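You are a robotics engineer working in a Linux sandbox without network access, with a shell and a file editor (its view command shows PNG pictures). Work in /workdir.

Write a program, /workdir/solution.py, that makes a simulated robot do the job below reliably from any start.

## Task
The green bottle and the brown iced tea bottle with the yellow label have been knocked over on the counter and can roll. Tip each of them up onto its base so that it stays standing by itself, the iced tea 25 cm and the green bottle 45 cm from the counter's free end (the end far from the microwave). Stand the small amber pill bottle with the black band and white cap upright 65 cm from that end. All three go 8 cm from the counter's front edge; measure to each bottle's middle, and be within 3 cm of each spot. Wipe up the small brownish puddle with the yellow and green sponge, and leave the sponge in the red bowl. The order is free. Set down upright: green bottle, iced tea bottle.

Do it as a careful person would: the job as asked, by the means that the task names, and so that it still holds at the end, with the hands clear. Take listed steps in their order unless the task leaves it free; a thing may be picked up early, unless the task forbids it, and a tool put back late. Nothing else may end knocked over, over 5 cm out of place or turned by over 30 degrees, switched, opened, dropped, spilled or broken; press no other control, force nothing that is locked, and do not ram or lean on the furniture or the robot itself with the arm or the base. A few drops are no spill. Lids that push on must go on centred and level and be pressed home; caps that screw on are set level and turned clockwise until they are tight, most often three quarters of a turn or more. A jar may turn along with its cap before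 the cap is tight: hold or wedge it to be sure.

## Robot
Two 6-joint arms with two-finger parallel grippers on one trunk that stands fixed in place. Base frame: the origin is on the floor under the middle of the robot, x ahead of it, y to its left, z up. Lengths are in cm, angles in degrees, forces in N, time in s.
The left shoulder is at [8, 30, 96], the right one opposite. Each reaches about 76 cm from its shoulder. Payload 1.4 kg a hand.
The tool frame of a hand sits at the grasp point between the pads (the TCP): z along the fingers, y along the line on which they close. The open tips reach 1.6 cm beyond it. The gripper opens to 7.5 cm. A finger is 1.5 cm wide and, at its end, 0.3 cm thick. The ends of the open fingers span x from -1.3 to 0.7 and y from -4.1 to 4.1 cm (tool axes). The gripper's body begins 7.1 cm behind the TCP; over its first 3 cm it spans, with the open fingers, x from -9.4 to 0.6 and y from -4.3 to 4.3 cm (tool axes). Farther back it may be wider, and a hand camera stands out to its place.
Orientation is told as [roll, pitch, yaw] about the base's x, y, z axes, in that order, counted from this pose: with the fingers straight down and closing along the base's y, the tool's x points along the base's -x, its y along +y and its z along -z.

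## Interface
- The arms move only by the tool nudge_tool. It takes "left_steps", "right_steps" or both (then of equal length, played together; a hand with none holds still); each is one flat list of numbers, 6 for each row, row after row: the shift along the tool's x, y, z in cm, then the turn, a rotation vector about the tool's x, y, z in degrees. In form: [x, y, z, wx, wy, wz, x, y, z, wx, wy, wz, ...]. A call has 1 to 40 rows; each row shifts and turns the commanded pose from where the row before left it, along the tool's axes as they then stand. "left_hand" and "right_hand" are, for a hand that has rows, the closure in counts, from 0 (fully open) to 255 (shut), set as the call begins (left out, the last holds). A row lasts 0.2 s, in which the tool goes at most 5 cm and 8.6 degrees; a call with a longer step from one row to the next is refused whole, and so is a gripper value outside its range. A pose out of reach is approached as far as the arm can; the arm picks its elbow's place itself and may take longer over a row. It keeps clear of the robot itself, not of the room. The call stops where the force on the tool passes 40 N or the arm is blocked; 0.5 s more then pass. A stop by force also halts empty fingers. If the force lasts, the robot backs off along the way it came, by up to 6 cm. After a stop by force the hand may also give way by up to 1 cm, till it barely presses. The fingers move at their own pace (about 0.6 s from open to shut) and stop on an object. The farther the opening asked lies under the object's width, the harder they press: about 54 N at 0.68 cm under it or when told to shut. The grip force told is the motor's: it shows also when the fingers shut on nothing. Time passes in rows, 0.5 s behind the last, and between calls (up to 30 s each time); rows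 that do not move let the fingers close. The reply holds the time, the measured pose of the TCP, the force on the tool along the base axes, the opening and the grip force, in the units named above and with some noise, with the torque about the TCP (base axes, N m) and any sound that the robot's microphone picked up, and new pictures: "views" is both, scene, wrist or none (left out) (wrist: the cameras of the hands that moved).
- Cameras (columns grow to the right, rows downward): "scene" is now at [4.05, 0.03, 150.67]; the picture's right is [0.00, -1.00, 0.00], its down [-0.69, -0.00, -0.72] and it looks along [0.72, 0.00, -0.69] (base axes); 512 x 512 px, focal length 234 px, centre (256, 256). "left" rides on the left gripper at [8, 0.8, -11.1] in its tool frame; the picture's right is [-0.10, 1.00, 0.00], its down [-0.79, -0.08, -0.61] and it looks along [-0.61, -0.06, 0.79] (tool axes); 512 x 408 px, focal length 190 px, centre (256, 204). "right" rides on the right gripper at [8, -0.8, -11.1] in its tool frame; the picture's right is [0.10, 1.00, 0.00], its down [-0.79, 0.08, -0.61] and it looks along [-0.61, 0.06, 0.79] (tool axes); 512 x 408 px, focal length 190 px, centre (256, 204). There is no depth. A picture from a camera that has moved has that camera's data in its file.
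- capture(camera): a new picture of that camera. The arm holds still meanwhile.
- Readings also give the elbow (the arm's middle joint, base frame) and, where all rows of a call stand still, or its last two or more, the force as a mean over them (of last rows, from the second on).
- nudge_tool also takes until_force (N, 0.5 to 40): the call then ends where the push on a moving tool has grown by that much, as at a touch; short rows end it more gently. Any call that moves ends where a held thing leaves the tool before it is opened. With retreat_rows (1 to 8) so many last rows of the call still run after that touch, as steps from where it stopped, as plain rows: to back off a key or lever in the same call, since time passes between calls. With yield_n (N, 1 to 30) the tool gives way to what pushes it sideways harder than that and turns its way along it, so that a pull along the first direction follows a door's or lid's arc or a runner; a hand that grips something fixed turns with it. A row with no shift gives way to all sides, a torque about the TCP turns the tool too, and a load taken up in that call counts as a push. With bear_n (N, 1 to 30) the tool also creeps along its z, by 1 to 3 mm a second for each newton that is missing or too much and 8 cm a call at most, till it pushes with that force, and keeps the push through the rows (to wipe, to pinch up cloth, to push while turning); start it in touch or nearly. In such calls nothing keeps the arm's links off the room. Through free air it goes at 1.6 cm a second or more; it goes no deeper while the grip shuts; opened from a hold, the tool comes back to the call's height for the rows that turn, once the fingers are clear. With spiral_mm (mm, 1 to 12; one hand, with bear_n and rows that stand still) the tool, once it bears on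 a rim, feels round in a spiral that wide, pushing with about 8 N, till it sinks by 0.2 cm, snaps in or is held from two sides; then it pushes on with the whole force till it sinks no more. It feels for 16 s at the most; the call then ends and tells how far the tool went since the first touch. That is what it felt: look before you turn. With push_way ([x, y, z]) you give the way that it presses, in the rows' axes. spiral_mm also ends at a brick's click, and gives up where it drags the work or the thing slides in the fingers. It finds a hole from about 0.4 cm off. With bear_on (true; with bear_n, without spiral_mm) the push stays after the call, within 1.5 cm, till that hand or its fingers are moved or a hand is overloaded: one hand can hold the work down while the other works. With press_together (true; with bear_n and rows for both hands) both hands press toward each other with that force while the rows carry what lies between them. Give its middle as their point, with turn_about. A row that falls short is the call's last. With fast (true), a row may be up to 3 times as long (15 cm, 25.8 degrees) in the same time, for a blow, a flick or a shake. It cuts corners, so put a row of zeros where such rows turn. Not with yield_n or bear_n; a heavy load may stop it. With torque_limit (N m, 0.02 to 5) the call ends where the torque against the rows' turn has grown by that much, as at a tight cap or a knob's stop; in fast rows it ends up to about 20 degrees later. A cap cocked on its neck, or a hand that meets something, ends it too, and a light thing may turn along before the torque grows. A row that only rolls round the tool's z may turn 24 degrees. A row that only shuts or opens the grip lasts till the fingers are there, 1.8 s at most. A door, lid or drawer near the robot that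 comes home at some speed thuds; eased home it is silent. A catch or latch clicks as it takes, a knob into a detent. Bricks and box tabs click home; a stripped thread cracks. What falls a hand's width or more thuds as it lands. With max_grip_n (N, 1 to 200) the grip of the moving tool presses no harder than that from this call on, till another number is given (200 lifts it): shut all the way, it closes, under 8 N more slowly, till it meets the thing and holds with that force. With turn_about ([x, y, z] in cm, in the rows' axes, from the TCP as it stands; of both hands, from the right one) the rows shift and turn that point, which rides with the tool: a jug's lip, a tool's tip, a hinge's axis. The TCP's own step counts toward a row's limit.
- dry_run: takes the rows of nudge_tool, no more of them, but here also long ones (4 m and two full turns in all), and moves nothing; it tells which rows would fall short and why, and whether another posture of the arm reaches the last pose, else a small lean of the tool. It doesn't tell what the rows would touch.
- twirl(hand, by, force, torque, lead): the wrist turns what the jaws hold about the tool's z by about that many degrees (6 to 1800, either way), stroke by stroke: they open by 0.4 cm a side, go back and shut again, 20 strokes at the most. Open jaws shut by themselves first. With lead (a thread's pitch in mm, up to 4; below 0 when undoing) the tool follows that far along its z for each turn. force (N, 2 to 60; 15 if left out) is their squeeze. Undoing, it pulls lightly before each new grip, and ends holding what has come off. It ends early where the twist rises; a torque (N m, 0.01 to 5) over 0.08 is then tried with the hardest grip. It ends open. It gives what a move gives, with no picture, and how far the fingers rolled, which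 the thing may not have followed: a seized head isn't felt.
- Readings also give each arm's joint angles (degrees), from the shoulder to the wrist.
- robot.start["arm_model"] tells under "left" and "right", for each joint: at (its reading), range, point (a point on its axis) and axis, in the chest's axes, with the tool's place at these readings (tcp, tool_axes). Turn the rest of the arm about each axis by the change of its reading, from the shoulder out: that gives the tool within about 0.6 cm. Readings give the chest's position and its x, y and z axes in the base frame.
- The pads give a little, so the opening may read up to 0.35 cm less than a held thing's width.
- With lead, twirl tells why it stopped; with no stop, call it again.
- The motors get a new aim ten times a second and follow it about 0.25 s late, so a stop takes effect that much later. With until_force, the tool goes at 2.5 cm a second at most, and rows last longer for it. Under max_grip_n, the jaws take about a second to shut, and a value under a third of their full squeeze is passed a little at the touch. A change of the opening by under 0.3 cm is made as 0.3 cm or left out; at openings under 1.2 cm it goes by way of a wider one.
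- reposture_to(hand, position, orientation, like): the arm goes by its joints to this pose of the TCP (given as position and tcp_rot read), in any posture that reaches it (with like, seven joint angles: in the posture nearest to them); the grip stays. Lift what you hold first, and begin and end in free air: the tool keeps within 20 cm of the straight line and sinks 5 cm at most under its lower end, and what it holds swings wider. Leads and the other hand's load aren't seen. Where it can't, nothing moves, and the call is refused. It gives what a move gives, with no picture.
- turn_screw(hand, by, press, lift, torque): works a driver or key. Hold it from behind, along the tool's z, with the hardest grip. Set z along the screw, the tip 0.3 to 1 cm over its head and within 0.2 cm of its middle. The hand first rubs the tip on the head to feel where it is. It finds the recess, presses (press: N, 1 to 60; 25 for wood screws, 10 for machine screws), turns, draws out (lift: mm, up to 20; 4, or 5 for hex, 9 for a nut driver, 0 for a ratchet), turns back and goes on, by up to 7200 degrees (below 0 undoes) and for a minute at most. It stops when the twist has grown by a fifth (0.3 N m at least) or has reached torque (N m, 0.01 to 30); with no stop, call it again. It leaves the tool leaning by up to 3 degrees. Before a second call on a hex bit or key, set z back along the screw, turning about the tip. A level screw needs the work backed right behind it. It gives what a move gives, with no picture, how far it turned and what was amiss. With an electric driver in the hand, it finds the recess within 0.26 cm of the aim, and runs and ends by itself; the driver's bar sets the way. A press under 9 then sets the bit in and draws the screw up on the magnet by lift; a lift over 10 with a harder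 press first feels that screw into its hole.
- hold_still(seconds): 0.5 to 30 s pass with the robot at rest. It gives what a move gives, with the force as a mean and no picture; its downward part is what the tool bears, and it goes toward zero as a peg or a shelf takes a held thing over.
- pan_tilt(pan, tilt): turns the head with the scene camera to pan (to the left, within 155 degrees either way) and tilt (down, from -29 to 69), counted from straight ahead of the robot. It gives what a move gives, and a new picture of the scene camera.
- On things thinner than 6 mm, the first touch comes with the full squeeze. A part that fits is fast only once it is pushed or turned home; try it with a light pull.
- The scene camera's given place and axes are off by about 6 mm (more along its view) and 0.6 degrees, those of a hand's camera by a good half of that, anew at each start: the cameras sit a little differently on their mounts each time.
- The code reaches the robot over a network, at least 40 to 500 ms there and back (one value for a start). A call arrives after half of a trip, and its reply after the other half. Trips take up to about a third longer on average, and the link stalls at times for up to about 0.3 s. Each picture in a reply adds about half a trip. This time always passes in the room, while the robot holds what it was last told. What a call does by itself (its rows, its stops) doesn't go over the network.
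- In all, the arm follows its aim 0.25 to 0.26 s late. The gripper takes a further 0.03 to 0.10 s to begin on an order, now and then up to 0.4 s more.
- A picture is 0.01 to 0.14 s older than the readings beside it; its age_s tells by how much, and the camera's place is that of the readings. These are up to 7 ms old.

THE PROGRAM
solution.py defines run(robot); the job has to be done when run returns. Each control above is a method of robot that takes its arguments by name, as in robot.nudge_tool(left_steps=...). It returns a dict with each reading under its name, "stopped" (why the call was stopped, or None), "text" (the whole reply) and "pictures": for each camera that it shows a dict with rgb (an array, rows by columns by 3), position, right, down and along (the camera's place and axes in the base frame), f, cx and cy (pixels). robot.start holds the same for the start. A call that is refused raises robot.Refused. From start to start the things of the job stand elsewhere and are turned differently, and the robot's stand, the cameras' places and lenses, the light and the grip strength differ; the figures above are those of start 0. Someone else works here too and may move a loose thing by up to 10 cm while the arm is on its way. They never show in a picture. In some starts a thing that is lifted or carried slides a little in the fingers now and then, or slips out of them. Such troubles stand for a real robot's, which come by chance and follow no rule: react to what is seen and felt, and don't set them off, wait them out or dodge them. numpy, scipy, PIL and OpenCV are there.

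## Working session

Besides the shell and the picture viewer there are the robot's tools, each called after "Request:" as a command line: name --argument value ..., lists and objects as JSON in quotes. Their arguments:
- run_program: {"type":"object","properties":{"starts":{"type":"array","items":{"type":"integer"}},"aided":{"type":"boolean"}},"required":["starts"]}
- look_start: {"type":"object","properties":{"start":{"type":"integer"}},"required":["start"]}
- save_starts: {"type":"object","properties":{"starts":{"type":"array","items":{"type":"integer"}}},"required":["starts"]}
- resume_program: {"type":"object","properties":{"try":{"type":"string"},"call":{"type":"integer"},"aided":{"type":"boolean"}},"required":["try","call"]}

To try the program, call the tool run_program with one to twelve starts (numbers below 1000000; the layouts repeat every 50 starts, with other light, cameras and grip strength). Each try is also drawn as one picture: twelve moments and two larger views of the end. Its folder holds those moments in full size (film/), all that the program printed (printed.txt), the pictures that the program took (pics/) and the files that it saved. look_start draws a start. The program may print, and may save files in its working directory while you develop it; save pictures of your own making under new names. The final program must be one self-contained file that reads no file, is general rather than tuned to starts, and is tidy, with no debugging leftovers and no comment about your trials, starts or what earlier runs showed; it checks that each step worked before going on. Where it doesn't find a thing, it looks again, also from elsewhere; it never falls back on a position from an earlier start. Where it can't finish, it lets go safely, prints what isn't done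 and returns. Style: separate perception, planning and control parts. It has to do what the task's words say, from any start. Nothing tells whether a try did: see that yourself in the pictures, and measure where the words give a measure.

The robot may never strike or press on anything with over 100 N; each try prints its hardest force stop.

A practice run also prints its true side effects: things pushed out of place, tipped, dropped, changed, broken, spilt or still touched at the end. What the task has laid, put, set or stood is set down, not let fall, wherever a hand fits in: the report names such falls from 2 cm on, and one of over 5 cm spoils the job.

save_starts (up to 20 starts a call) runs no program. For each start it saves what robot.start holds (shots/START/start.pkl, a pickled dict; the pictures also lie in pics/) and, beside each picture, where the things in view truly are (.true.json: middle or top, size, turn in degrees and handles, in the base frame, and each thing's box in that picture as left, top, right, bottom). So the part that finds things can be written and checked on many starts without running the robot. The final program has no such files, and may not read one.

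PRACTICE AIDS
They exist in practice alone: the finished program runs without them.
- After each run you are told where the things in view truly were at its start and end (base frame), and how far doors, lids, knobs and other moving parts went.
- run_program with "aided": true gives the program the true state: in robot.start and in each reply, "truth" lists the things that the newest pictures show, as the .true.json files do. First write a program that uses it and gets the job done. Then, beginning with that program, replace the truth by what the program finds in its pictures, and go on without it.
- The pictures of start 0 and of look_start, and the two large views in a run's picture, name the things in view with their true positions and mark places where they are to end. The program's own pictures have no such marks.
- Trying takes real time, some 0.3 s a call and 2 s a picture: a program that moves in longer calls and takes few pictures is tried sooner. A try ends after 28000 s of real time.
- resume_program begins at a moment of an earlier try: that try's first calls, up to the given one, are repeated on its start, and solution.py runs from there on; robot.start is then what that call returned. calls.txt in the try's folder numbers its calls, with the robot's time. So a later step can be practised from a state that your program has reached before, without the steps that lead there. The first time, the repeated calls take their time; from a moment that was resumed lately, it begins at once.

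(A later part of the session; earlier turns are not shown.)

```bash
cd /workdir; cat parts/30_percept.py
```

```text
# ======================================================================================
# Perception
# ======================================================================================

COUNTER_COLOUR = np.array([1.10, 0.98, 0.91], np.float32)
SLAB_THICKNESS = 3.0
EDGE_BLUR = 0.5    # bright or coloured ground seems to reach so far over the counter's edges
GOOD_MATCH = 0.5
BALL = unit([p for p in product((-1, 0, 1), repeat=3) if any(p)])


def ramp(value, low, high):
    """Rises from 0 at low to 1 at high (falls if high is the smaller)."""
    return np.clip((value - low) / (high - low), 0, 1)


def between(value, low, high, soft):
    return ramp(value, low - soft, low + soft) * ramp(value, high + soft, high - soft)


COLOURS = {
    "green": lambda h, s, v: between(h, 88, 155, 8) * ramp(s, 0.14, 0.32) * ramp(v, 0.3, 0.5),
    "scourer": lambda h, s, v: between(h, 95, 162, 10) * ramp(s, 0.10, 0.24) * ramp(v, 0.4, 0.6),
    "teal": lambda h, s, v: between(h, 158, 205, 8) * ramp(s, 0.12, 0.34) * ramp(v, 0.35, 0.55),
    "yellow": lambda h, s, v: between(h, 37, 75, 6) * ramp(s, 0.25, 0.42) * ramp(v, 0.6, 0.9),
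    "amber": lambda h, s, v: between(h, 12, 45, 5) * ramp(s, 0.40, 0.60) * ramp(v, 0.4, 0.6),
    "brown": lambda h, s, v: between(h, 0, 30, 5) * ramp(s, 0.30, 0.50),
    "red": lambda h, s, v: between(h, -16, 7, 4) * ramp(s, 0.42, 0.66) * ramp(v, 0.25, 0.5),
    "white": lambda h, s, v: ramp(s, 0.35, 0.22) * ramp(v, 1.4, 2.1),
    "black": lambda h, s, v: ramp(v, 0.70, 0.42),
    "vivid": lambda h, s, v: ramp(s, 0.42, 0.58),
}
MIXTURES = {"label": ("yellow", "white"), "pills": ("amber", "white"),
            "sponge": ("yellow", "scourer"), "foreign": ("vivid", "white")}


def grid(x_range, y_range, per_cm, height=COUNTER_TOP):
    """Points of a level raster; rows run along x, columns along y."""
    x, y = np.meshgrid(np.arange(*x_range, 1 / per_cm), np.arange(*y_range, 1 / per_cm), indexing="ij")
    return np.stack([x, y, np.full_like(x, height)], -1)


def camera_pose(picture):
    axes = np.stack([picture["right"], picture["down"], picture["along"]], 1)
    return frame(Rotation.from_matrix(axes).as_matrix(), picture["position"])


class View:
    """A picture, its camera's pose, and which of its pixels the robot may cover."""

    def __init__(self, picture, pose, robot_parts, counter=None, grey=None):
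        self.pose, self.focal, self.counter = pose, picture["f"], counter
        self.centre = np.array([picture["cx"], picture["cy"]]) - 0.5
        self.rgb = np.asarray(picture["rgb"], np.float32)
        self.size = np.array(self.rgb.shape[1::-1])
        self.free = 1 - self.mask([(s[:, None, :3] + 1.08 * s[:, None, 3:] * BALL).reshape(-1, 3)
                                   for s in robot_parts], grow=2)
        self.grey = self.counter_colour() if grey is None else grey
        self.rgb = self.rgb * (COUNTER_COLOUR / self.grey)
        hue, saturation, value = cv2.split(cv2.cvtColor(self.rgb, cv2.COLOR_RGB2HSV))
        self.hsv = (hue + 60) % 360 - 60, saturation, value
        self.maps = {}

    def counter_colour(self):
        """The colour in which this camera shows the grey marble."""
        points = self.hit(np.mgrid[:self.size[0]:4, :self.size[1]:4].T)
        inside = (self.counter.inset(points) > 2 if self.counter else
                  np.all(np.abs(points[..., :2] - [63, 12]) < [22, 28], -1))
        colours = self.rgb[::4, ::4]
        marble = inside & (self.free[::4, ::4] > 0) & (colours.min(2) > 0.6 * colours.max(2))
        colours = colours[marble] if marble.sum() > 50 else colours.reshape(-1, 3)
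        return np.maximum(np.median(colours, 0), 5).astype(np.float32)

    def project(self, points):
        local = (points - self.pose[:3, 3]) @ self.pose[:3, :3]
        return self.centre + self.focal * local[..., :2] / np.maximum(local[..., 2:], 0.3)

    def rays(self, pixels):
        flat = (np.asarray(pixels, float) - self.centre) / self.focal
        return np.concatenate([flat, np.ones_like(flat[..., :1])], -1) @ self.pose[:3, :3].T

    def hit(self, pixels, height=COUNTER_TOP):
        """Where the pixels' rays meet a level plane."""
        rays = self.rays(pixels)
        return self.pose[:3, 3] + rays * (height - self.pose[2, 3]) / np.minimum(rays[..., 2:], -1e-3)

    def sample(self, image, points):
        pixels = np.clip(self.project(points), -10, 2000).astype(np.float32)
        return cv2.remap(image, pixels[..., 0], pixels[..., 1], cv2.INTER_LINEAR)

    def outline(self, points):
        return cv2.convexHull(self.project(points).astype(np.float32))[:, 0]

    def mask(self, point_sets, grow=0):
        mask = np.zeros(self.size[::-1], np.uint8)
        for points in point_sets:
            if ((points - self.pose[:3, 3]) @ self.pose[:3, 2]).max() > 0.3:
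                cv2.fillConvexPoly(mask, np.round(self.outline(points)).astype(np.int32), 1)
        return cv2.dilate(mask, np.ones((2 * grow + 1,) * 2, np.uint8)).astype(np.float32)

    def clear_of(self, things, grow=2):
        """Pixels that show neither the robot nor these things."""
        return self.free * (1 - self.mask([transform(t.pose, points) for t in things
                                           for _, points in t.kind.parts], grow))

    def share_in_sight(self, thing, others):
        shape = self.mask([transform(thing.pose, thing.kind.outline)])
        return (shape * self.clear_of(others, 0)).sum() / (shape.sum() + 20)

    def colour(self, name):
        """How much each pixel looks like a colour, from 0 to 1."""
        if name not in self.maps:
            self.maps[name] = (np.minimum(sum(self.colour(part) for part in MIXTURES[name]), 1)
                               if name in MIXTURES else COLOURS[name](*self.hsv).astype(np.float32))
        return self.maps[name]


# ---- the counter and the puddle ----------------------------------------------------------

def steps_along_rows(image, valid, width):
    """For each row that has one, the place of a clear fall from about 1 to about 0."""
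    kernel = np.repeat([[1.0, -1.0]], width, 1) / width
    fall = cv2.filter2D(image, -1, kernel) * (cv2.blur(valid, (2 * width + 1, 1)) > 0.99)
    rows = np.flatnonzero(fall.max(1) > 0.7)
    return rows, fall.argmax(1)[rows]


def robust_line(u, v):
    """Slope, offset and supporters of the gently sloped line v(u) that most points lie on."""
    best = np.zeros(len(u), bool)
    for slope in np.arange(-0.15, 0.151, 0.01):
        offsets = v - slope * u
        near = np.abs(offsets[:, None] - offsets) < 0.5
        if near.size and near.sum(1).max() > best.sum():
            best = near[near.sum(1).argmax()]
    return (*np.polyfit(u[best], v[best], 1), best) if best.sum() >= 24 else None


def find_counter(view):
    """The front edge is where the cabinet's wood ends, the free end where the wall does."""
    points = np.swapaxes(grid((15, 55), (-70, 80), 4, COUNTER_TOP - SLAB_THICKNESS), 0, 1)
    wood = view.sample(view.colour("brown"), points)
    front = points[steps_along_rows(wood, view.sample(view.free, points), 6)]
    points = grid((30, 90), (-100, 0), 4)
    wall = view.sample(view.colour("white"), points)
    end = points[steps_along_rows(wall, view.sample(view.free, points), 16)]
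    front_line, end_line = robust_line(front[:, 1], front[:, 0]), robust_line(end[:, 0], end[:, 1])
    if front_line is None or end_line is None:
        return None
    slope, offset, _ = front_line
    end = end[end_line[2]].mean(0) - [0, 0.125, 0]
    y = (end[1] + slope * (end[0] - offset)) / (1 + slope**2)
    corner = [offset + slope * y - EDGE_BLUR, y - EDGE_BLUR, COUNTER_TOP]
    return Counter(frame(turn("z", -np.degrees(np.arctan(slope))), corner))


def brown_tint(view, points, per_cm, things):
    """How much yellower than the bare marble each raster point is; 0 where it is hidden."""
    seen = view.sample(view.clear_of(things), points) > 0.99
    plain = (view.sample(view.colour("vivid"), points) < 0.5) & (view.sample(view.colour("sponge"), points) < 0.8)
    seen &= cv2.erode(np.uint8(plain), np.ones((3, 3))) > 0
    weight = cv2.GaussianBlur(np.float32(seen), (0, 0), 0.6 * per_cm)
    rgb = cv2.GaussianBlur(view.sample(view.rgb, points) * seen[..., None], (0, 0), 0.6 * per_cm)
    tint = np.log((rgb[..., 1] + 0.05 * weight + 1e-6) / (rgb[..., 2] + 0.05 * weight + 1e-6))
    if not seen.any():
        return np.zeros_like(tint), seen
    return np.where(seen, tint - np.median(tint[seen]), 0), seen


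def find_puddle(view, counter, things):
    """Points on the counter that the largest brownish patch covers."""
    points = transform(counter.pose, grid((1, 56), (2, 125), 3, 0.0).reshape(-1, 3))
    points = points.reshape(165, -1, 3)
    tint, _ = brown_tint(view, points, 3, things)
    count, labels = cv2.connectedComponents(np.uint8(tint > 0.055))
    cores = [np.sum((labels == n) & (tint > 0.09)) for n in range(1, count)]
    if not cores or max(cores) < 8 * 3**2:
        return None
    return points[labels == 1 + np.argmax(cores)]


# ---- things ------------------------------------------------------------------------------

class Window:
    """Compares a thing's coloured outline with the part of a view around it."""

    def __init__(self, view, thing, margin=2.5, others=()):
        self.view, self.kind = view, thing.kind
        self.per_cm = view.focal / max(np.linalg.norm(thing.middle - view.pose[:3, 3]), 10)
        pixels = view.project(transform(thing.pose, thing.kind.outline))
        low = np.clip(pixels.min(0) - margin * self.per_cm, 0, view.size - 8).astype(int)
        high = np.clip(pixels.max(0) + margin * self.per_cm, low + 8, view.size).astype(int)
        self.stride = int(np.ceil(np.sqrt(np.prod(high - low) / 5000)))
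        rows, columns = (slice(low[i], high[i], self.stride) for i in (1, 0))
        self.pixels = np.mgrid[rows, columns][::-1].reshape(2, -1).T.astype(np.float32)

        def cut(image):
            size = self.stride | 1
            return cv2.blur(image, (size, size))[rows, columns].ravel()

        wall = cut(view.colour("white")) * (view.counter.inset(view.hit(self.pixels)) < 0)
        self.weight = cut(view.clear_of(others, 0) if others else view.free) * (1 - wall)
        if thing.kind is BOWL:
            self.weight *= 1 - cut(cv2.dilate(view.colour("sponge"), np.ones((3, 3))))
        self.seen = {colour: cut(view.colour(colour)) for colour, _ in thing.kind.parts if colour}

    def outside(self, pose):
        """For each part, from the farthest on: its colour and each pixel's distance from it."""
        eye = (self.view.pose[:3, 3] - pose[:3, 3]) @ pose[:3, 2]
        for colour, points in sorted(self.kind.parts, key=lambda p: -abs(p[1][:, 2].mean() - eye)):
            corners = self.view.outline(transform(pose, points))
            edges = np.roll(corners, -1, 0) - corners
            normals = np.float32(unit(edges[:, ::-1] * [1, -1]))
            yield colour, (normals @ self.pixels.T - (normals * corners).sum(1)[:, None]).max(0)

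    def painted(self, pose, softness=1.0):
        """How much of each pixel each colour should cover."""
        paint = dict.fromkeys([*self.seen, None], 0.0)
        for colour, distance in self.outside(pose):
            cover = np.clip(0.5 - (distance - 0.3) / (1.5 * softness * self.stride), 0, 1)
            for name, before in paint.items():
                paint[name] = np.maximum(before, cover) if name == colour else before * (1 - cover)
        return paint

    def misfit(self, pose, softness):
        paint = self.painted(pose, softness)
        return np.concatenate([self.weight * (paint[colour] - seen * (1 - 0.7 * paint[None]))
                               for colour, seen in self.seen.items()])

    def match(self, pose):
        """About 1 if each colour fills its part and stays out of the surroundings."""
        distance = np.min([distance for _, distance in self.outside(pose)], 0) / self.per_cm
        around = self.weight * (distance > 0.4) * (distance < 1.4)
        paint, scores, sizes = self.painted(pose), [], []
        for colour, seen in self.seen.items():
            inside = paint[colour] * self.weight
            scores.append(inside @ seen / (inside.sum() + 1) - 1.5 * around @ seen / (around.sum() + 1))
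            sizes.append(min(inside.sum() * (self.stride / self.per_cm) ** 2 / 4, 1))
        return np.dot(scores, sizes) / max(sum(sizes), 1)


RESTING = np.array([3.0, 3.0, 0.0, 0.0, 0.0, 30.0])


def refine(views, thing, freedom=RESTING, axes=np.eye(3), pivot=None, others=()):
    """Fit a thing's pose to views. Freedom: the likely shifts and turns along the given axes."""
    pivot = thing.middle if pivot is None else pivot
    free = np.flatnonzero(freedom)

    def moved(values):
        change = np.zeros(6)
        change[free] = values * np.where(free < 3, 1, 8)
        twist = Rotation.from_rotvec(axes @ change[3:], degrees=True).as_matrix()
        return frame(twist, pivot - twist @ pivot + axes @ change[:3]) @ thing.pose

    spread = freedom[free] / np.where(free < 3, 1, 8)
    values = np.zeros(len(free))
    for softness, margin in ((3.0, 4.0), (1.0, 1.8)):
        windows = [Window(view, Thing(thing.kind, moved(values)), margin, others) for view in views]

        def residuals(v):
            return np.concatenate([w.misfit(moved(v), softness) for w in windows] + [2 * v / spread])

        def slopes(v):
            here = residuals(v)
            return np.stack([(residuals(v + 0.03 * step) - here) / 0.03 for step in np.eye(len(v))], 1)

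        values = least_squares(residuals, values, slopes, method="lm", max_nfev=14, xtol=1e-3).x
    return Thing(thing.kind, moved(values)), [w.match(moved(values)) for w in windows]


def resting_guesses(view, kind, pixel):
    """Ways in which a thing could rest so that its marker part shows at this pixel."""
    guesses = [standing(kind, (0, 0), yaw) for yaw in (range(0, 180, 30) if kind is SPONGE else [0])]
    if kind in BOTTLES:
        guesses += [lying(kind, (0, 0), yaw) for yaw in range(0, 360, 20)]
    for guess in guesses:
        centre = guess.pose[:3, 3] + guess.axis * kind.marker[1]
        yield Thing(kind, shifted(guess.pose, view.hit(pixel, centre[2]) - centre))


def blobs(view, mask, counter, least_area):
    """Pixels of each patch of the mask that is over the counter and large enough (cm2)."""
    count, labels, stats, centres = cv2.connectedComponentsWithStats(np.uint8(mask))
    for n in range(1, count):
        place = view.hit(centres[n], COUNTER_TOP + 5)
        area = stats[n, cv2.CC_STAT_AREA] * (np.linalg.norm(place - view.pose[:3, 3]) / view.focal) ** 2
        if area > least_area and counter.inset(place) > -6 and counter.local(place)[1] < 135:
            yield np.argwhere(labels == n)[:, ::-1]


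def find_thing(view, counter, kind, others=()):
    """The best match for a kind of thing that rests on the counter, and how good it is."""
    marked = view.colour(kind.marker[0]) * view.clear_of(others, 0) > 0.5
    marked = cv2.morphologyEx(np.uint8(marked), cv2.MORPH_OPEN, np.ones((4, 4)))
    rough = [(Window(view, guess, others=others).match(guess.pose), guess)
             for pixels in blobs(view, marked, counter, 4.0)
             for guess in resting_guesses(view, kind, pixels.mean(0))
             if counter.inset(guess.middle) > 0]
    chosen = []
    for _, guess in sorted(rough, key=lambda pair: -pair[0]):
        if not any(close(guess.pose, other.pose, 8, 45) for other in chosen):
            chosen.append(guess)
    chosen = chosen[:4] + [guess for guess in chosen[4:] if guess.tall][:1]
    fits = [refine([view], guess, others=others) for guess in chosen]
    fits = [(thing, match * ramp(view.share_in_sight(thing, others), 0, 0.6)) for thing, (match,) in fits]
    return max(fits, key=lambda fit: fit[1], default=(None, 0.0))


def find_things(view, counter, known):
    """The known things and the others that a view shows; a better match has first claim to a place."""
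    things = dict(known)
    for _ in range(2):
        fits = [find_thing(view, counter, kind, list(things.values()))
                for kind in KINDS if kind not in things]
        for thing, match in sorted(fits, key=lambda fit: -fit[1]):
            note("found", thing and thing.kind.name, match, thing and counter.local(thing.middle), thing and thing.axis)
            if match > GOOD_MATCH and all(other.distance(thing.middle) > 0 for other in things.values()):
                things[thing.kind] = thing
        if BOWL in things and holds_sponge(view, things[BOWL]):
            things[SPONGE] = Thing(SPONGE, shifted(things[BOWL].pose, 2 * UP))
    return things


def holds_sponge(view, bowl):
    mouth = view.mask([transform(bowl.pose, band(4.0, BOWL.height, 5.0))]) * view.free
    note("sponge share", (mouth * view.colour("sponge")).sum() / (mouth.sum() + 1))
    return (mouth * view.colour("sponge")).sum() > 0.06 * mouth.sum() + 5


def is_gone(view, thing, others):
    """Whether a view shows the place of a thing, but not the thing."""
    return (view.share_in_sight(thing, others) > 0.7
            and Window(view, thing, others=others).match(thing.pose) < 0.6 * GOOD_MATCH)


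def find_again(views, thing, others):
    """Where a resting thing is now, near its last place or else anywhere; or None."""
    thing, matches = refine(views, thing, np.array([2.0, 2.0, 0.2, 0, 0, 15.0]), others=others)
    note("again", thing.kind.name, np.array(matches))
    if max(matches) < 1.2 * GOOD_MATCH or matches[0] < 0.8 * GOOD_MATCH:
        fits = [find_thing(view, view.counter, thing.kind, others) for view in views]
        fits = [refine(views, found, others=others) for found, _ in fits if found] + [(thing, matches)]
        thing, matches = max(fits, key=lambda fit: sum(fit[1]))
        note("searched", thing.kind.name, np.array(matches))
    return thing if max(matches) > 0.8 * GOOD_MATCH else None


def find_clutter(view, counter, things):
    """Upright cylinders around whatever else stands on the counter."""
    odd = cv2.morphologyEx(np.uint8(view.colour("foreign") * view.clear_of(things, 3) > 0.5),
                           cv2.MORPH_CLOSE, np.ones((3, 3)))
    top = grid((0, COUNTER_DEPTH + 1), (0, 141), 1 / 4, 0.0).reshape(-1, 3)
    odd = cv2.morphologyEx(odd * np.uint8(view.mask([transform(counter.pose, top + [1, 1, 0])])),
                           cv2.MORPH_OPEN, np.ones((7, 7)))
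    clutter = []
    for pixels in blobs(view, odd, counter, 12.0):
        eye = view.pose[:3, 3]
        ground = (view.hit(pixels) - eye)[:, :2]
        away = unit(ground.mean(0))
        near, far = (ground @ away).min(), (ground @ away).max()
        radius = np.clip(np.ptp(ground @ [-away[1], away[0]]) / 2, 3, 6)
        height = np.clip((eye[2] - COUNTER_TOP) * (1 - (near + 2 * radius) / far) + 4, 8, 28)
        clutter.append(cylinder(eye[:2] + away * (near + radius), radius, height))
    return clutter


# ---- a thing between the fingers -----------------------------------------------------------

def edges(view, kind, blur):
    """Which way the colours rise at each pixel; about 1 long at clear edges, whatever the light."""
    rgb = np.log(view.rgb + 0.15)
    image = np.dstack([rgb - 0.6 * rgb.mean(2, keepdims=True), view.colour(kind.marker[0])])
    image = cv2.GaussianBlur(image, (0, 0), blur)
    slopes = [cv2.Sobel(image, -1, 1 - axis, axis) * blur for axis in (0, 1)]
    size = np.sqrt(sum(slope**2 for slope in slopes).sum(2, keepdims=True))
    return [slope * view.free[..., None] / (size + 0.4) for slope in slopes]


class Likeness:
    """How a thing looked when it was gripped; later views tell from this how it has slid."""

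    BLURS = (6, 3, 1.5)
    STEP = np.array([0.08, 0.08, 0.4, 0.7, 0.4])    # along the tool's x and z, about its x, y, z
    WIDE = np.array(list(product(range(-6, 7), range(-6, 7), [0], range(-4, 5), [0])))
    NEAR = np.array(list(product((0, -1, 1), repeat=5)))

    def __init__(self, view, thing):
        shown = cv2.erode(view.free, np.ones((7, 7))) * (1 - view.clear_of([thing], 3))
        pixels = np.argwhere(shown > 0.5)[:, ::-1]
        rays = unit(view.rays(np.random.default_rng(0).permutation(pixels)[:1200]))
        points = view.pose[:3, 3] + rays
        for _ in range(25):
            points += rays * (thing.distance(points)[:, None] - 0.2)
        points = np.vstack([points[thing.distance(points) < 0.3], thing.middle])
        self.points = transform(np.linalg.inv(thing.pose), points)
        self.looks = [[view.sample(slope, points[None]) for slope in edges(view, thing.kind, blur)]
                      for blur in self.BLURS]

    def follow(self, view, tool, load):
        """How the load lies in the tool's frame now."""
        def slid(changes):
            return frame(spin(changes[..., 2:]), changes[..., [0, 0, 1]] * [1, 0, 1]) @ load.pose

        def score(changes, slopes, looks):
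            points = transform(tool @ slid(changes), self.points)
            alike = sum((view.sample(slope, points) * look).sum((1, 2)) for slope, look in zip(slopes, looks))
            return alike / (np.square(looks).sum() + 10) - 0.004 * np.linalg.norm(changes / self.STEP, axis=1)

        best = np.zeros(5)
        for blur, looks in zip(self.BLURS, self.looks):
            slopes = edges(view, load.kind, blur)
            for steps in [self.WIDE] * (blur == self.BLURS[0]) + [self.NEAR / 2] * 3:
                changes = np.vstack([np.zeros(5), best + steps * blur * self.STEP])
                scores = score(changes, slopes, looks)
                best = changes[scores.argmax()]
        note("in hand", len(self.points), best, scores[0], scores.max())
        return Thing(load.kind, slid(best)) if scores.max() > scores[0] + 0.05 else load


# ---- where a hand's camera really is -----------------------------------------------------

FINGERTIPS = np.array([[0.38, -3.98, 1.0], [0.38, 3.98, 1.0]])


def find_mount(picture, mount):
    """The camera's pose on the hand, from where the open fingertips stand out against the wall."""
    view, tips = View(picture, mount, [], grey=COUNTER_COLOUR), []
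    for column, row in np.round(view.project(FINGERTIPS)).astype(int) - 22:
        grey = view.rgb[row:row + 44, column:column + 44].mean(2)
        dark = np.argwhere(grey < 0.5 * grey.max())
        if len(dark) < 60 or dark[0, 0] == 0:
            return mount
        tips.append(dark[:60].mean(0)[::-1] + (column, row))
    across = [np.eye(3) - np.outer(ray, ray) for ray in unit(view.rays(tips))]
    eye = np.linalg.solve(sum(across), sum(a @ tip for a, tip in zip(across, FINGERTIPS)))
    note("mount", eye - mount[:3, 3])
    return frame(mount[:3, :3], eye) if np.linalg.norm(eye - mount[:3, 3]) < 2 else mount


def marble(view, points, counter, things):
    """The counter's pattern on a raster of 4 points a cm, and where it is in sight."""
    seen = (view.sample(view.clear_of(things, 3), points) > 0.99) & (counter.inset(points) > 0.5)
    grey = np.log(view.rgb.mean(2) + 0.1)
    fine = cv2.resize(points.astype(np.float32), None, fx=2, fy=2, interpolation=cv2.INTER_LINEAR)
    grey = cv2.resize(view.sample(grey, fine), points.shape[1::-1], interpolation=cv2.INTER_AREA)

    def smooth(sigma):
        weight = cv2.GaussianBlur(np.float32(seen), (0, 0), sigma)
        return cv2.GaussianBlur(grey * seen, (0, 0), sigma) / np.maximum(weight, 1e-3)

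    return np.float32(np.tanh((smooth(1.2) - smooth(7.0)) / 0.15) * seen), seen


def pattern_matches(wrist, scene, counter, things, search):
    """Pixels of the wrist view and the places on the counter that the scene view gives them."""
    half, reach = 12, int(4 * search)
    eye = wrist.pose[:3, 3]
    middle = eye + 14 * wrist.pose[:3, 2]
    points = grid((middle[0] - 30, middle[0] + 30), (middle[1] - 30, middle[1] + 30), 4)
    (near, near_seen), (far, far_seen) = (marble(v, points, counter, things) for v in (wrist, scene))
    near_seen &= unit(points - eye)[..., 2] < -0.3
    pixels, places = [], []
    starts = range(half + reach, len(points) - half - reach, 10)
    for i, j in product(starts, starts):
        patch = np.s_[i - half:i + half + 1, j - half:j + half + 1]
        if near_seen[patch].mean() < 0.8 or far_seen[patch].mean() < 0.7:
            continue
        area = far[i - half - reach:i + half + reach + 1, j - half - reach:j + half + reach + 1]
        scores = cv2.matchTemplate(area, near[patch], cv2.TM_CCOEFF_NORMED)
        a, b = np.unravel_index(scores.argmax(), scores.shape)
        if scores[a, b] < 0.5 or min(a, b) == 0 or max(a, b) == 2 * reach:
            continue
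        peak = [(s[0] - s[2]) / (2 * (s[0] - 2 * s[1] + s[2]) - 1e-9)
                for s in (scores[a - 1:a + 2, b], scores[a, b - 1:b + 2])]
        pixels.append(wrist.project(points[i, j]))
        places.append(points[i, j] + np.array([a - reach + peak[0], b - reach + peak[1], 0]) / 4)
    return np.reshape(pixels, (-1, 2)), np.reshape(places, (-1, 3))


def locate_hand(wrist, tool, scene, counter, things):
    """Move a wrist view to where its pattern fits the scene view; the tool's pose, or None."""
    expected, pivot = wrist.pose, tool[:3, 3]
    spread = np.array([0.8, 0.8, 0.8, 4.0, 4.0, 4.0])

    def correction(change):
        twist = Rotation.from_rotvec(change[3:], degrees=True).as_matrix()
        return frame(twist, pivot - twist @ pivot + change[:3])

    change, agreeing = np.zeros(6), 0
    for search in (4.5, 3.0, 1.5, 1.0):
        pixels, places = pattern_matches(wrist, scene, counter, things, search)

        def gaps(c):
            wrist.pose = correction(c) @ expected
            return np.linalg.norm(wrist.hit(pixels) - places, axis=1)

        def residuals(c, tolerance):
            wrist.pose = correction(c) @ expected
            gap = (wrist.hit(pixels) - places)[:, :2]
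            size = (gap**2).sum(1, keepdims=True) / tolerance**2 + 1e-9
            return np.concatenate([(gap / 0.3 * np.sqrt(np.log1p(size) / size)).ravel(), c / spread])

        for tolerance in (search / 3, search / 5):
            change = least_squares(residuals, change, args=(tolerance,), max_nfev=30).x
        agreeing = np.sum(gaps(change) < 0.3)
    if agreeing < 12 or np.any(np.abs(change) > 3.5 * spread):
        wrist.pose = expected
        return None
    return correction(change) @ tool
```

```bash
cd /workdir; cat parts/40_plan.py
```

```text
# ======================================================================================
# Planning
# ======================================================================================

PARKED = np.array([-80.0, -25.0, 90.0, 55.0, 90.0, 0.0])
CAMERA = frame(turn("zy", [90, -37.6]), [8.0, 0.0, -11.1])
TRUNK = Thing(Kind("trunk", (), ((0, 160, None, 9.0),)), frame())
ROOM = 2.0          # wanted between the robot and anything else
JOINT_ROOM = 12.0   # wanted between a joint and its limit
USABLE = 0.25       # the least share of either that will do
LIFT = 3.0


class Trouble(Exception):
    """A step cannot be planned, or did not go as planned."""


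class Space:
    """The room that an arm has. Its fingers may come close to the counter and to `near`."""

    def __init__(self, arm, counter, obstacles, near=(), opening=FULL_OPENING, load=None):
        self.arm, self.load = arm, load
        self.obstacles, self.near = [counter, TRUNK, *obstacles, *near], [counter, *near]
        groups = arm.hand_spheres(opening)
        if load is not None:
            groups.append(placed(load.pose, load.kind.spheres))
        self.hand = np.vstack(groups)
        self.fingers = len(groups[0]) + len(groups[1])

    def gaps(self, joints):
        """For each obstacle, the distance of each of the arm's spheres from it."""
        links = np.concatenate(self.arm.link_spheres(joints), -2)[..., 2:, :] + [0, 0, 0, 0.5]
        spheres = np.concatenate([placed(self.arm.pose(joints), self.hand), links], -2)
        for obstacle in self.obstacles:
            yield obstacle, obstacle.distance(spheres[..., :3]) - spheres[..., 3]

    def clearances(self, joints):
        return np.stack([gap.min(-1) for _, gap in self.gaps(joints)], -1)

    def rate(self, poses):
        """From 1 (ample room) down, for each row of tool poses that belong together."""
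        joints = self.arm.joints(poses)
        rating = np.minimum(self.arm.margin(joints).min(-1) / JOINT_ROOM, 1)
        reached = rating > USABLE
        if reached.any():
            for obstacle, gap in self.gaps(joints[reached]):
                if any(obstacle is other for other in self.near):
                    gap[..., :self.fingers] *= 5
                rating[reached] = np.minimum(rating[reached], gap.min((-1, -2)) / ROOM)
        return rating

    def route(self, start, goal):
        """Joint angles along a free way; a load is kept low over the counter if it can be."""
        ends = np.stack([start, goal])
        at_ends = self.clearances(ends) - 0.2
        joint_room = min(6.0, self.arm.margin(ends).min() - 0.5)

        def free(path):
            room = (at_ends + 0.06 * joint_distance(path[:, None], ends)[..., None]).min(1)
            clear = self.clearances(path) > np.minimum(room, ROOM)
            return (self.arm.margin(path) > joint_room) & clear.all(-1)

        direct = joint_line(start, goal)
        for path in ([self.level(direct)] if self.load else []) + [direct]:
            if free(path).all():
                return path
        stops = connect(start, goal, free)
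        if stops is None:
            raise Trouble(f"the {self.arm.side} arm finds no free way")
        return joint_line(*shorten(stops, free))

    def level(self, path):
        """The same way, with the load's lowest point passing evenly from end to end."""
        poses = self.arm.pose(path)
        lowest = transform(poses @ self.load.pose, self.load.kind.outline)[..., 2].min(-1)
        poses[:, 2, 3] += np.linspace(lowest[0], lowest[-1], len(path)) - lowest
        return self.arm.joints(poses)


def joint_distance(a, b):
    return np.linalg.norm((a - b) * [1, 1, 1, 0.6, 0.5, 0.3], axis=-1)


def joint_line(*stops):
    return np.vstack([np.linspace(a, b, int(joint_distance(a, b) / 1.5) + 2)
                      for a, b in zip(stops, stops[1:])])


def connect(start, goal, free):
    """Stops of a free way in joint space, from two random trees that grow toward each other."""
    random = np.random.default_rng(0)
    trees = [[start]], [[goal]]

    def grow(tree, target, steps):
        branch = min(tree, key=lambda branch: joint_distance(branch[-1], target))
        path = joint_line(branch[-1], target)[:steps]
        count = np.argmin(np.append(free(path), False))
        if count > 1:
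            tree.append(branch + [path[count - 1]])
        return tree[-1], count == len(path)

    for attempt in range(600):
        near = start + random.random() * (goal - start) + random.normal(0, 35, 6)
        branch, _ = grow(trees[attempt % 2], near - [0, 15, 10, 0, 0, 0], 16)
        other, met = grow(trees[1 - attempt % 2], branch[-1], None)
        if met:
            return (branch + other[-2::-1])[::(-1) ** attempt]
    return None


def shorten(stops, free):
    random = np.random.default_rng(0)
    for _ in range(60):
        i, j = sorted(random.random(2) * (len(stops) - 1))
        a, b = (stops[int(t)] + t % 1 * (stops[int(t) + 1] - stops[int(t)]) for t in (i, j))
        if int(i) < int(j) and free(joint_line(a, b)).all():
            stops = stops[:int(i) + 1] + [a, b] + stops[int(j) + 1:]
    return stops


# ---- grips, and the sites where things are taken and put -----------------------------------

def hover(tool, tall):
    """Where the open hand waits before it takes a thing, and goes after letting go."""
    closing, ahead = tool[..., :3, 1], tool[..., :3, 2] * [1, 1, 0]
    offset = 4 * UP - 7 * unit(ahead) if tall else 7.5 * UP - 2.5 * ahead
    return shifted(tool, offset - closing * (offset * closing).sum(-1, keepdims=True))


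def counter_in_sight(counter, tool):
    """From 0 to 1: whether the hand's camera sees enough marble to tell where it is."""
    camera = tool @ CAMERA
    pixels = np.array(list(product(np.linspace(-0.9, 0.9, 7), np.linspace(-0.9, 0.3, 5), [1])))
    rays = unit(pixels @ np.swapaxes(camera[..., :3, :3], -1, -2))
    fall = np.maximum(-rays[..., 2], 1e-3)
    reach = (camera[..., 2:3, 3] - COUNTER_TOP) / fall
    inside = counter.inset(camera[..., None, :3, 3] + rays * reach[..., None]) > 1.5
    return np.minimum((inside * (fall > 0.3) * np.clip(reach, 0, 35) ** 2 / fall).sum(-1) / 12000, 1)


def way_out(arm, world, tool):
    """The pose to which an open hand best backs off from whatever lies between its fingers."""
    ends = np.array([shifted(backed(tool, back), rise * UP) for back, rise in product((7, 4, 1), (5, 8, 2))])
    joints = arm.joints(ends)
    room = Space(arm, world.counter, world.others()).clearances(joints).min(-1)
    rating = np.minimum(arm.margin(joints) / JOINT_ROOM, np.nan_to_num(room) / ROOM)
    return ends[np.minimum(rating, 0.5).argmax()]


@cache
def grips(kind):
    """Poses that a thing can have in the tool's frame, and what speaks against each."""
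    along, offsets, depth, best = (([1, 0, 0], (-3, -2, -1, 0, 1, 2, 3), 0.0, 35) if kind is SPONGE
                                   else (UP, (-1.5, 0, 1.5), 0.4, 57))
    spheres = np.vstack(Arm("left").hand_spheres(FULL_OPENING)[2:])
    found = []
    for slant, offset in product(range(-120, 121, 5), offsets):
        tool = frame(turn("y", -slant) @ FINGERS_DOWN, kind.hold * UP + offset * np.array(along))
        grip = np.linalg.inv(backed(tool, -depth))
        room = (Thing(kind, grip).distance(spheres[:, :3]) - spheres[:, 3]).min()
        if room > 0.7:
            found.append((grip, 0.06 * abs(offset) + 0.005 * abs(abs(slant) - best)
                          + 0.4 * max(ROOM - room, 0)))
    return found


def spins(step):
    """Turns of a thing about its own axis."""
    return frame(spin(np.arange(0, 360, step)[:, None] * UP))


@dataclass
class Site:
    """Alternatives for a thing, each one pose or a run of poses, and their costs."""

    kind: Kind
    poses: np.ndarray
    costs: np.ndarray
    opening: float = FULL_OPENING
    bowl: Thing = None

    @property
    def tall(self):
        return Thing(self.kind, self.poses[0, 0]).tall

    def only(self, keep):
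        return replace(self, poses=self.poses[keep], costs=self.costs[keep])

    def clear_of(self, things, room):
        spheres = placed(self.poses, self.kind.spheres)
        keep = np.ones(len(self.poses), bool)
        for thing in things:
            keep &= (thing.distance(spheres[..., :3]) - spheres[..., 3]).min((1, 2)) > room
        return self.only(keep)

    def above(self, tool):
        """From where the hand lowers the thing."""
        if self.bowl:
            return shifted(tool, 6.5 * UP - 2.5 * tool[..., :3, 2] * [1, 1, 0])
        return shifted(tool, LIFT * UP)

    def rate(self, arm, world, grip):
        """The tool's poses and a score for each alternative; -inf where it will not do."""
        tools = self.poses @ np.linalg.inv(grip)
        near = [self.bowl] if self.bowl else []
        space = Space(arm, world.counter, world.others(self.kind, *(t.kind for t in near)), near,
                      self.opening)
        away = [] if self.bowl else [hover(tools[:, -1:], self.tall)]
        poses = np.concatenate([tools, self.above(tools[:, :1]), *away], 1)
        rating, lean = space.rate(poses), np.abs(tools[:, 0, 2, 1])
        usable = (rating > USABLE) & (lean < 0.45)
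        rating[usable] -= 0.6 * (1 - counter_in_sight(world.counter, poses[usable, -1]))
        return tools, np.where(usable, rating - self.costs - lean, -np.inf)

    def best(self, arm, world, grip, like=None):
        """The tool's poses and the score of the best alternative, or of one like a given pose."""
        if not len(self.poses):
            return None, -np.inf
        tools, scores = self.rate(arm, world, grip)
        if like is not None:
            scores = scores - 2 * np.maximum(np.linalg.norm(tools[:, 0, :3, :3] - like[:3, :3], axis=(1, 2)) - 0.1, 0)
        return tools[scores.argmax()], scores.max()


def site_of(thing):
    """A resting thing, in all the poses that the closing fingers will take alike."""
    if thing.kind is not SPONGE:
        poses = thing.pose @ spins(10 if thing.tall else 12)
        return Site(thing.kind, poses[:, None], np.zeros(len(poses)))
    angles = np.array(list(product((0, 180), (-10, 0, 10), (-10, -5, 0, 5, 10))), float)
    grip_point = frame(position=SPONGE.hold * UP)
    poses = thing.pose @ grip_point @ frame(turn("zxz", angles)) @ np.linalg.inv(grip_point)
    return Site(SPONGE, poses[:, None], 0.006 * angles[:, 2] ** 2)


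def upright_on_spot(world, kind):
    poses = standing(kind, world.counter.spot(kind)).pose @ spins(6)
    return Site(kind, poses[:, None], np.zeros(len(poses))).clear_of(world.others(kind), 1.0)


def into_bowl(arms, world):
    """Ways for the sponge to lie in the bowl or to hang just over that; low and level is best."""
    bowl, poses, costs = world.things[BOWL], [], []
    for arm, short, swing, pitch, height in product(
            arms, (0, 0.8, 1.6, 2.4), (-16, 0, 16), (-24, -16, -8, 0, 8, 16, 24), (3.7, 4.3, 4.9, 5.5, 6.2, 7.0, 8.0)):
        outward = bearing(bowl.middle - arm.base)
        centre = bowl.pose[:3, 3] - short * heading(outward) + height * UP
        poses.append(backed(frame(turn("yz", [-pitch, outward + swing]), centre), SPONGE.height / 2))
        costs.append(0.15 * short + 0.006 * abs(pitch) + 0.3 * (height - 3.7))
    poses = (np.array(poses)[:, None] @ spins(180)).reshape(-1, 1, 4, 4)
    return Site(SPONGE, poses, np.repeat(costs, 2), SPONGE.width + 0.6, bowl).clear_of([bowl], 0.0)


def across_puddle(world):
    """Strokes of the sponge, lane by lane, that cover the puddle."""
    def span(values, inset):
        half = max(np.ptp(values) / 2 - inset, 0.5)
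        return (values.min() + values.max()) / 2 + np.array([-half, half])

    lanes = int(np.hypot(*np.ptp(world.puddle[:, :2], axis=0)) / 3.5) + 1
    runs, costs = [], []
    for yaw, inset in product(range(0, 360, 12), (-1.5, 0.5, 2.5)):
        rotation, ends = turn("z", yaw), []
        along, across, _ = (world.puddle @ rotation).T
        for number, lane in enumerate(np.linspace(*span(across, 1.2), max(lanes, 2))):
            beside = np.abs(across - lane)
            stroke = span(along[beside < beside.min() + 2.5], inset)[::(-1) ** number]
            ends += [(end, lane, COUNTER_TOP) for end in stroke]
        runs.append(frame(rotation, ends @ rotation.T))
        costs.append(0.1 * (inset + 1.5))
    return Site(SPONGE, np.array(runs), np.array(costs), SPONGE.width).clear_of(world.others(SPONGE), 1.5)


def free_places(world, thing, upright):
    """Where a thing may rest for a while, and how many poses belong to each place."""
    kind, tall = thing.kind, upright and thing.kind in BOTTLES
    rest = standing if upright else lying
    yaws = [0] if tall else range(0, 180, 20) if kind is SPONGE else range(0, 360, 30)
    depths = (7.5, 11, 16, 22) if kind is SPONGE else (15, 21, 27)
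    poses = np.array([rest(kind, world.counter.point(depth, from_end), yaw).pose
                      for depth, from_end, yaw in product(depths, range(20, 106, 5), yaws)])
    spots = [standing(other, world.counter.spot(other)) for other in BOTTLES if other is not kind]
    wet = [] if world.puddle is None else [cylinder(world.puddle.mean(0), 7, 3)]
    site = Site(kind, poses[:, None], 0.004 * level_distance(poses[:, :3, 3], thing.middle))
    site = site.clear_of(world.others(kind) + spots + wet, 4.0)
    alike = spins(20 if tall else 180)
    return Site(kind, (site.poses @ alike).reshape(-1, 1, 4, 4), site.costs.repeat(len(alike))), len(alike)


def stopover(arms, world, thing, target):
    """Free places, the best of which let a thing be taken anew and brought to a target."""
    site, alike = free_places(world, thing, thing.upright)
    onward = np.full(len(site.poses), -1.0)
    for arm, (grip, cost) in product(arms, grips(thing.kind)):
        score = target.best(arm, world, grip)[1] - cost
        if len(onward) and np.isfinite(score):
            onward = np.maximum(onward, site.rate(arm, world, grip)[1] + score + 2)
    onward = onward.reshape(-1, alike).max(1).repeat(alike)
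    return replace(site, costs=site.costs + np.max(onward, initial=0) - onward)


def target_of(arms, world, kind):
    """Where a thing has to go next."""
    if kind in BOTTLES:
        return upright_on_spot(world, kind)
    return into_bowl(arms, world) if world.puddle is None else across_puddle(world)


def open_tasks(world):
    """The things that still have to be handled, and why."""
    tasks = {kind: f"the {kind.name} does not stand on its spot"
             for kind in BOTTLES if not world.on_spot(kind)}
    if world.puddle is not None:
        tasks[SPONGE] = "the puddle is not wiped up, and the sponge is not put away"
    elif not world.sponge_in_bowl:
        tasks[SPONGE] = "the sponge is not in the bowl"
    return tasks


@dataclass
class Grasp:
    arm: Arm
    grip: np.ndarray
    tool: np.ndarray
    score: float


def best_grasp(arms, world, thing, target, like=None):
    """The grasp that best serves both for taking a thing and for its target, or None."""
    source, options = site_of(thing), []
    for arm, (grip, cost) in product(arms, grips(thing.kind)):
        tools, score = source.best(arm, world, grip, like)
        if np.isfinite(score):
            options.append(Grasp(arm, grip, tools[0], score - cost))
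    best = None
    for grasp in sorted(options, key=lambda grasp: -grasp.score):
        if best and grasp.score + 1 <= best.score:
            break
        score = grasp.score + target.best(grasp.arm, world, grasp.grip)[1]
        if score > (best.score if best else -np.inf):
            best = replace(grasp, score=score)
    return best


def next_move(arms, world, kinds):
    """A kind of thing, a grasp, and a stopover if no thing can go straight to its target."""
    for direct, kind in product((True, False), kinds):
        if kind not in world.things or (kind is SPONGE and BOWL not in world.things):
            continue
        thing, target = world.things[kind], target_of(arms, world, kind)
        detour = None if direct else stopover(arms, world, thing, target)
        grasp = best_grasp(arms, world, thing, detour or target)
        if grasp:
            return kind, grasp, detour
    return None
```

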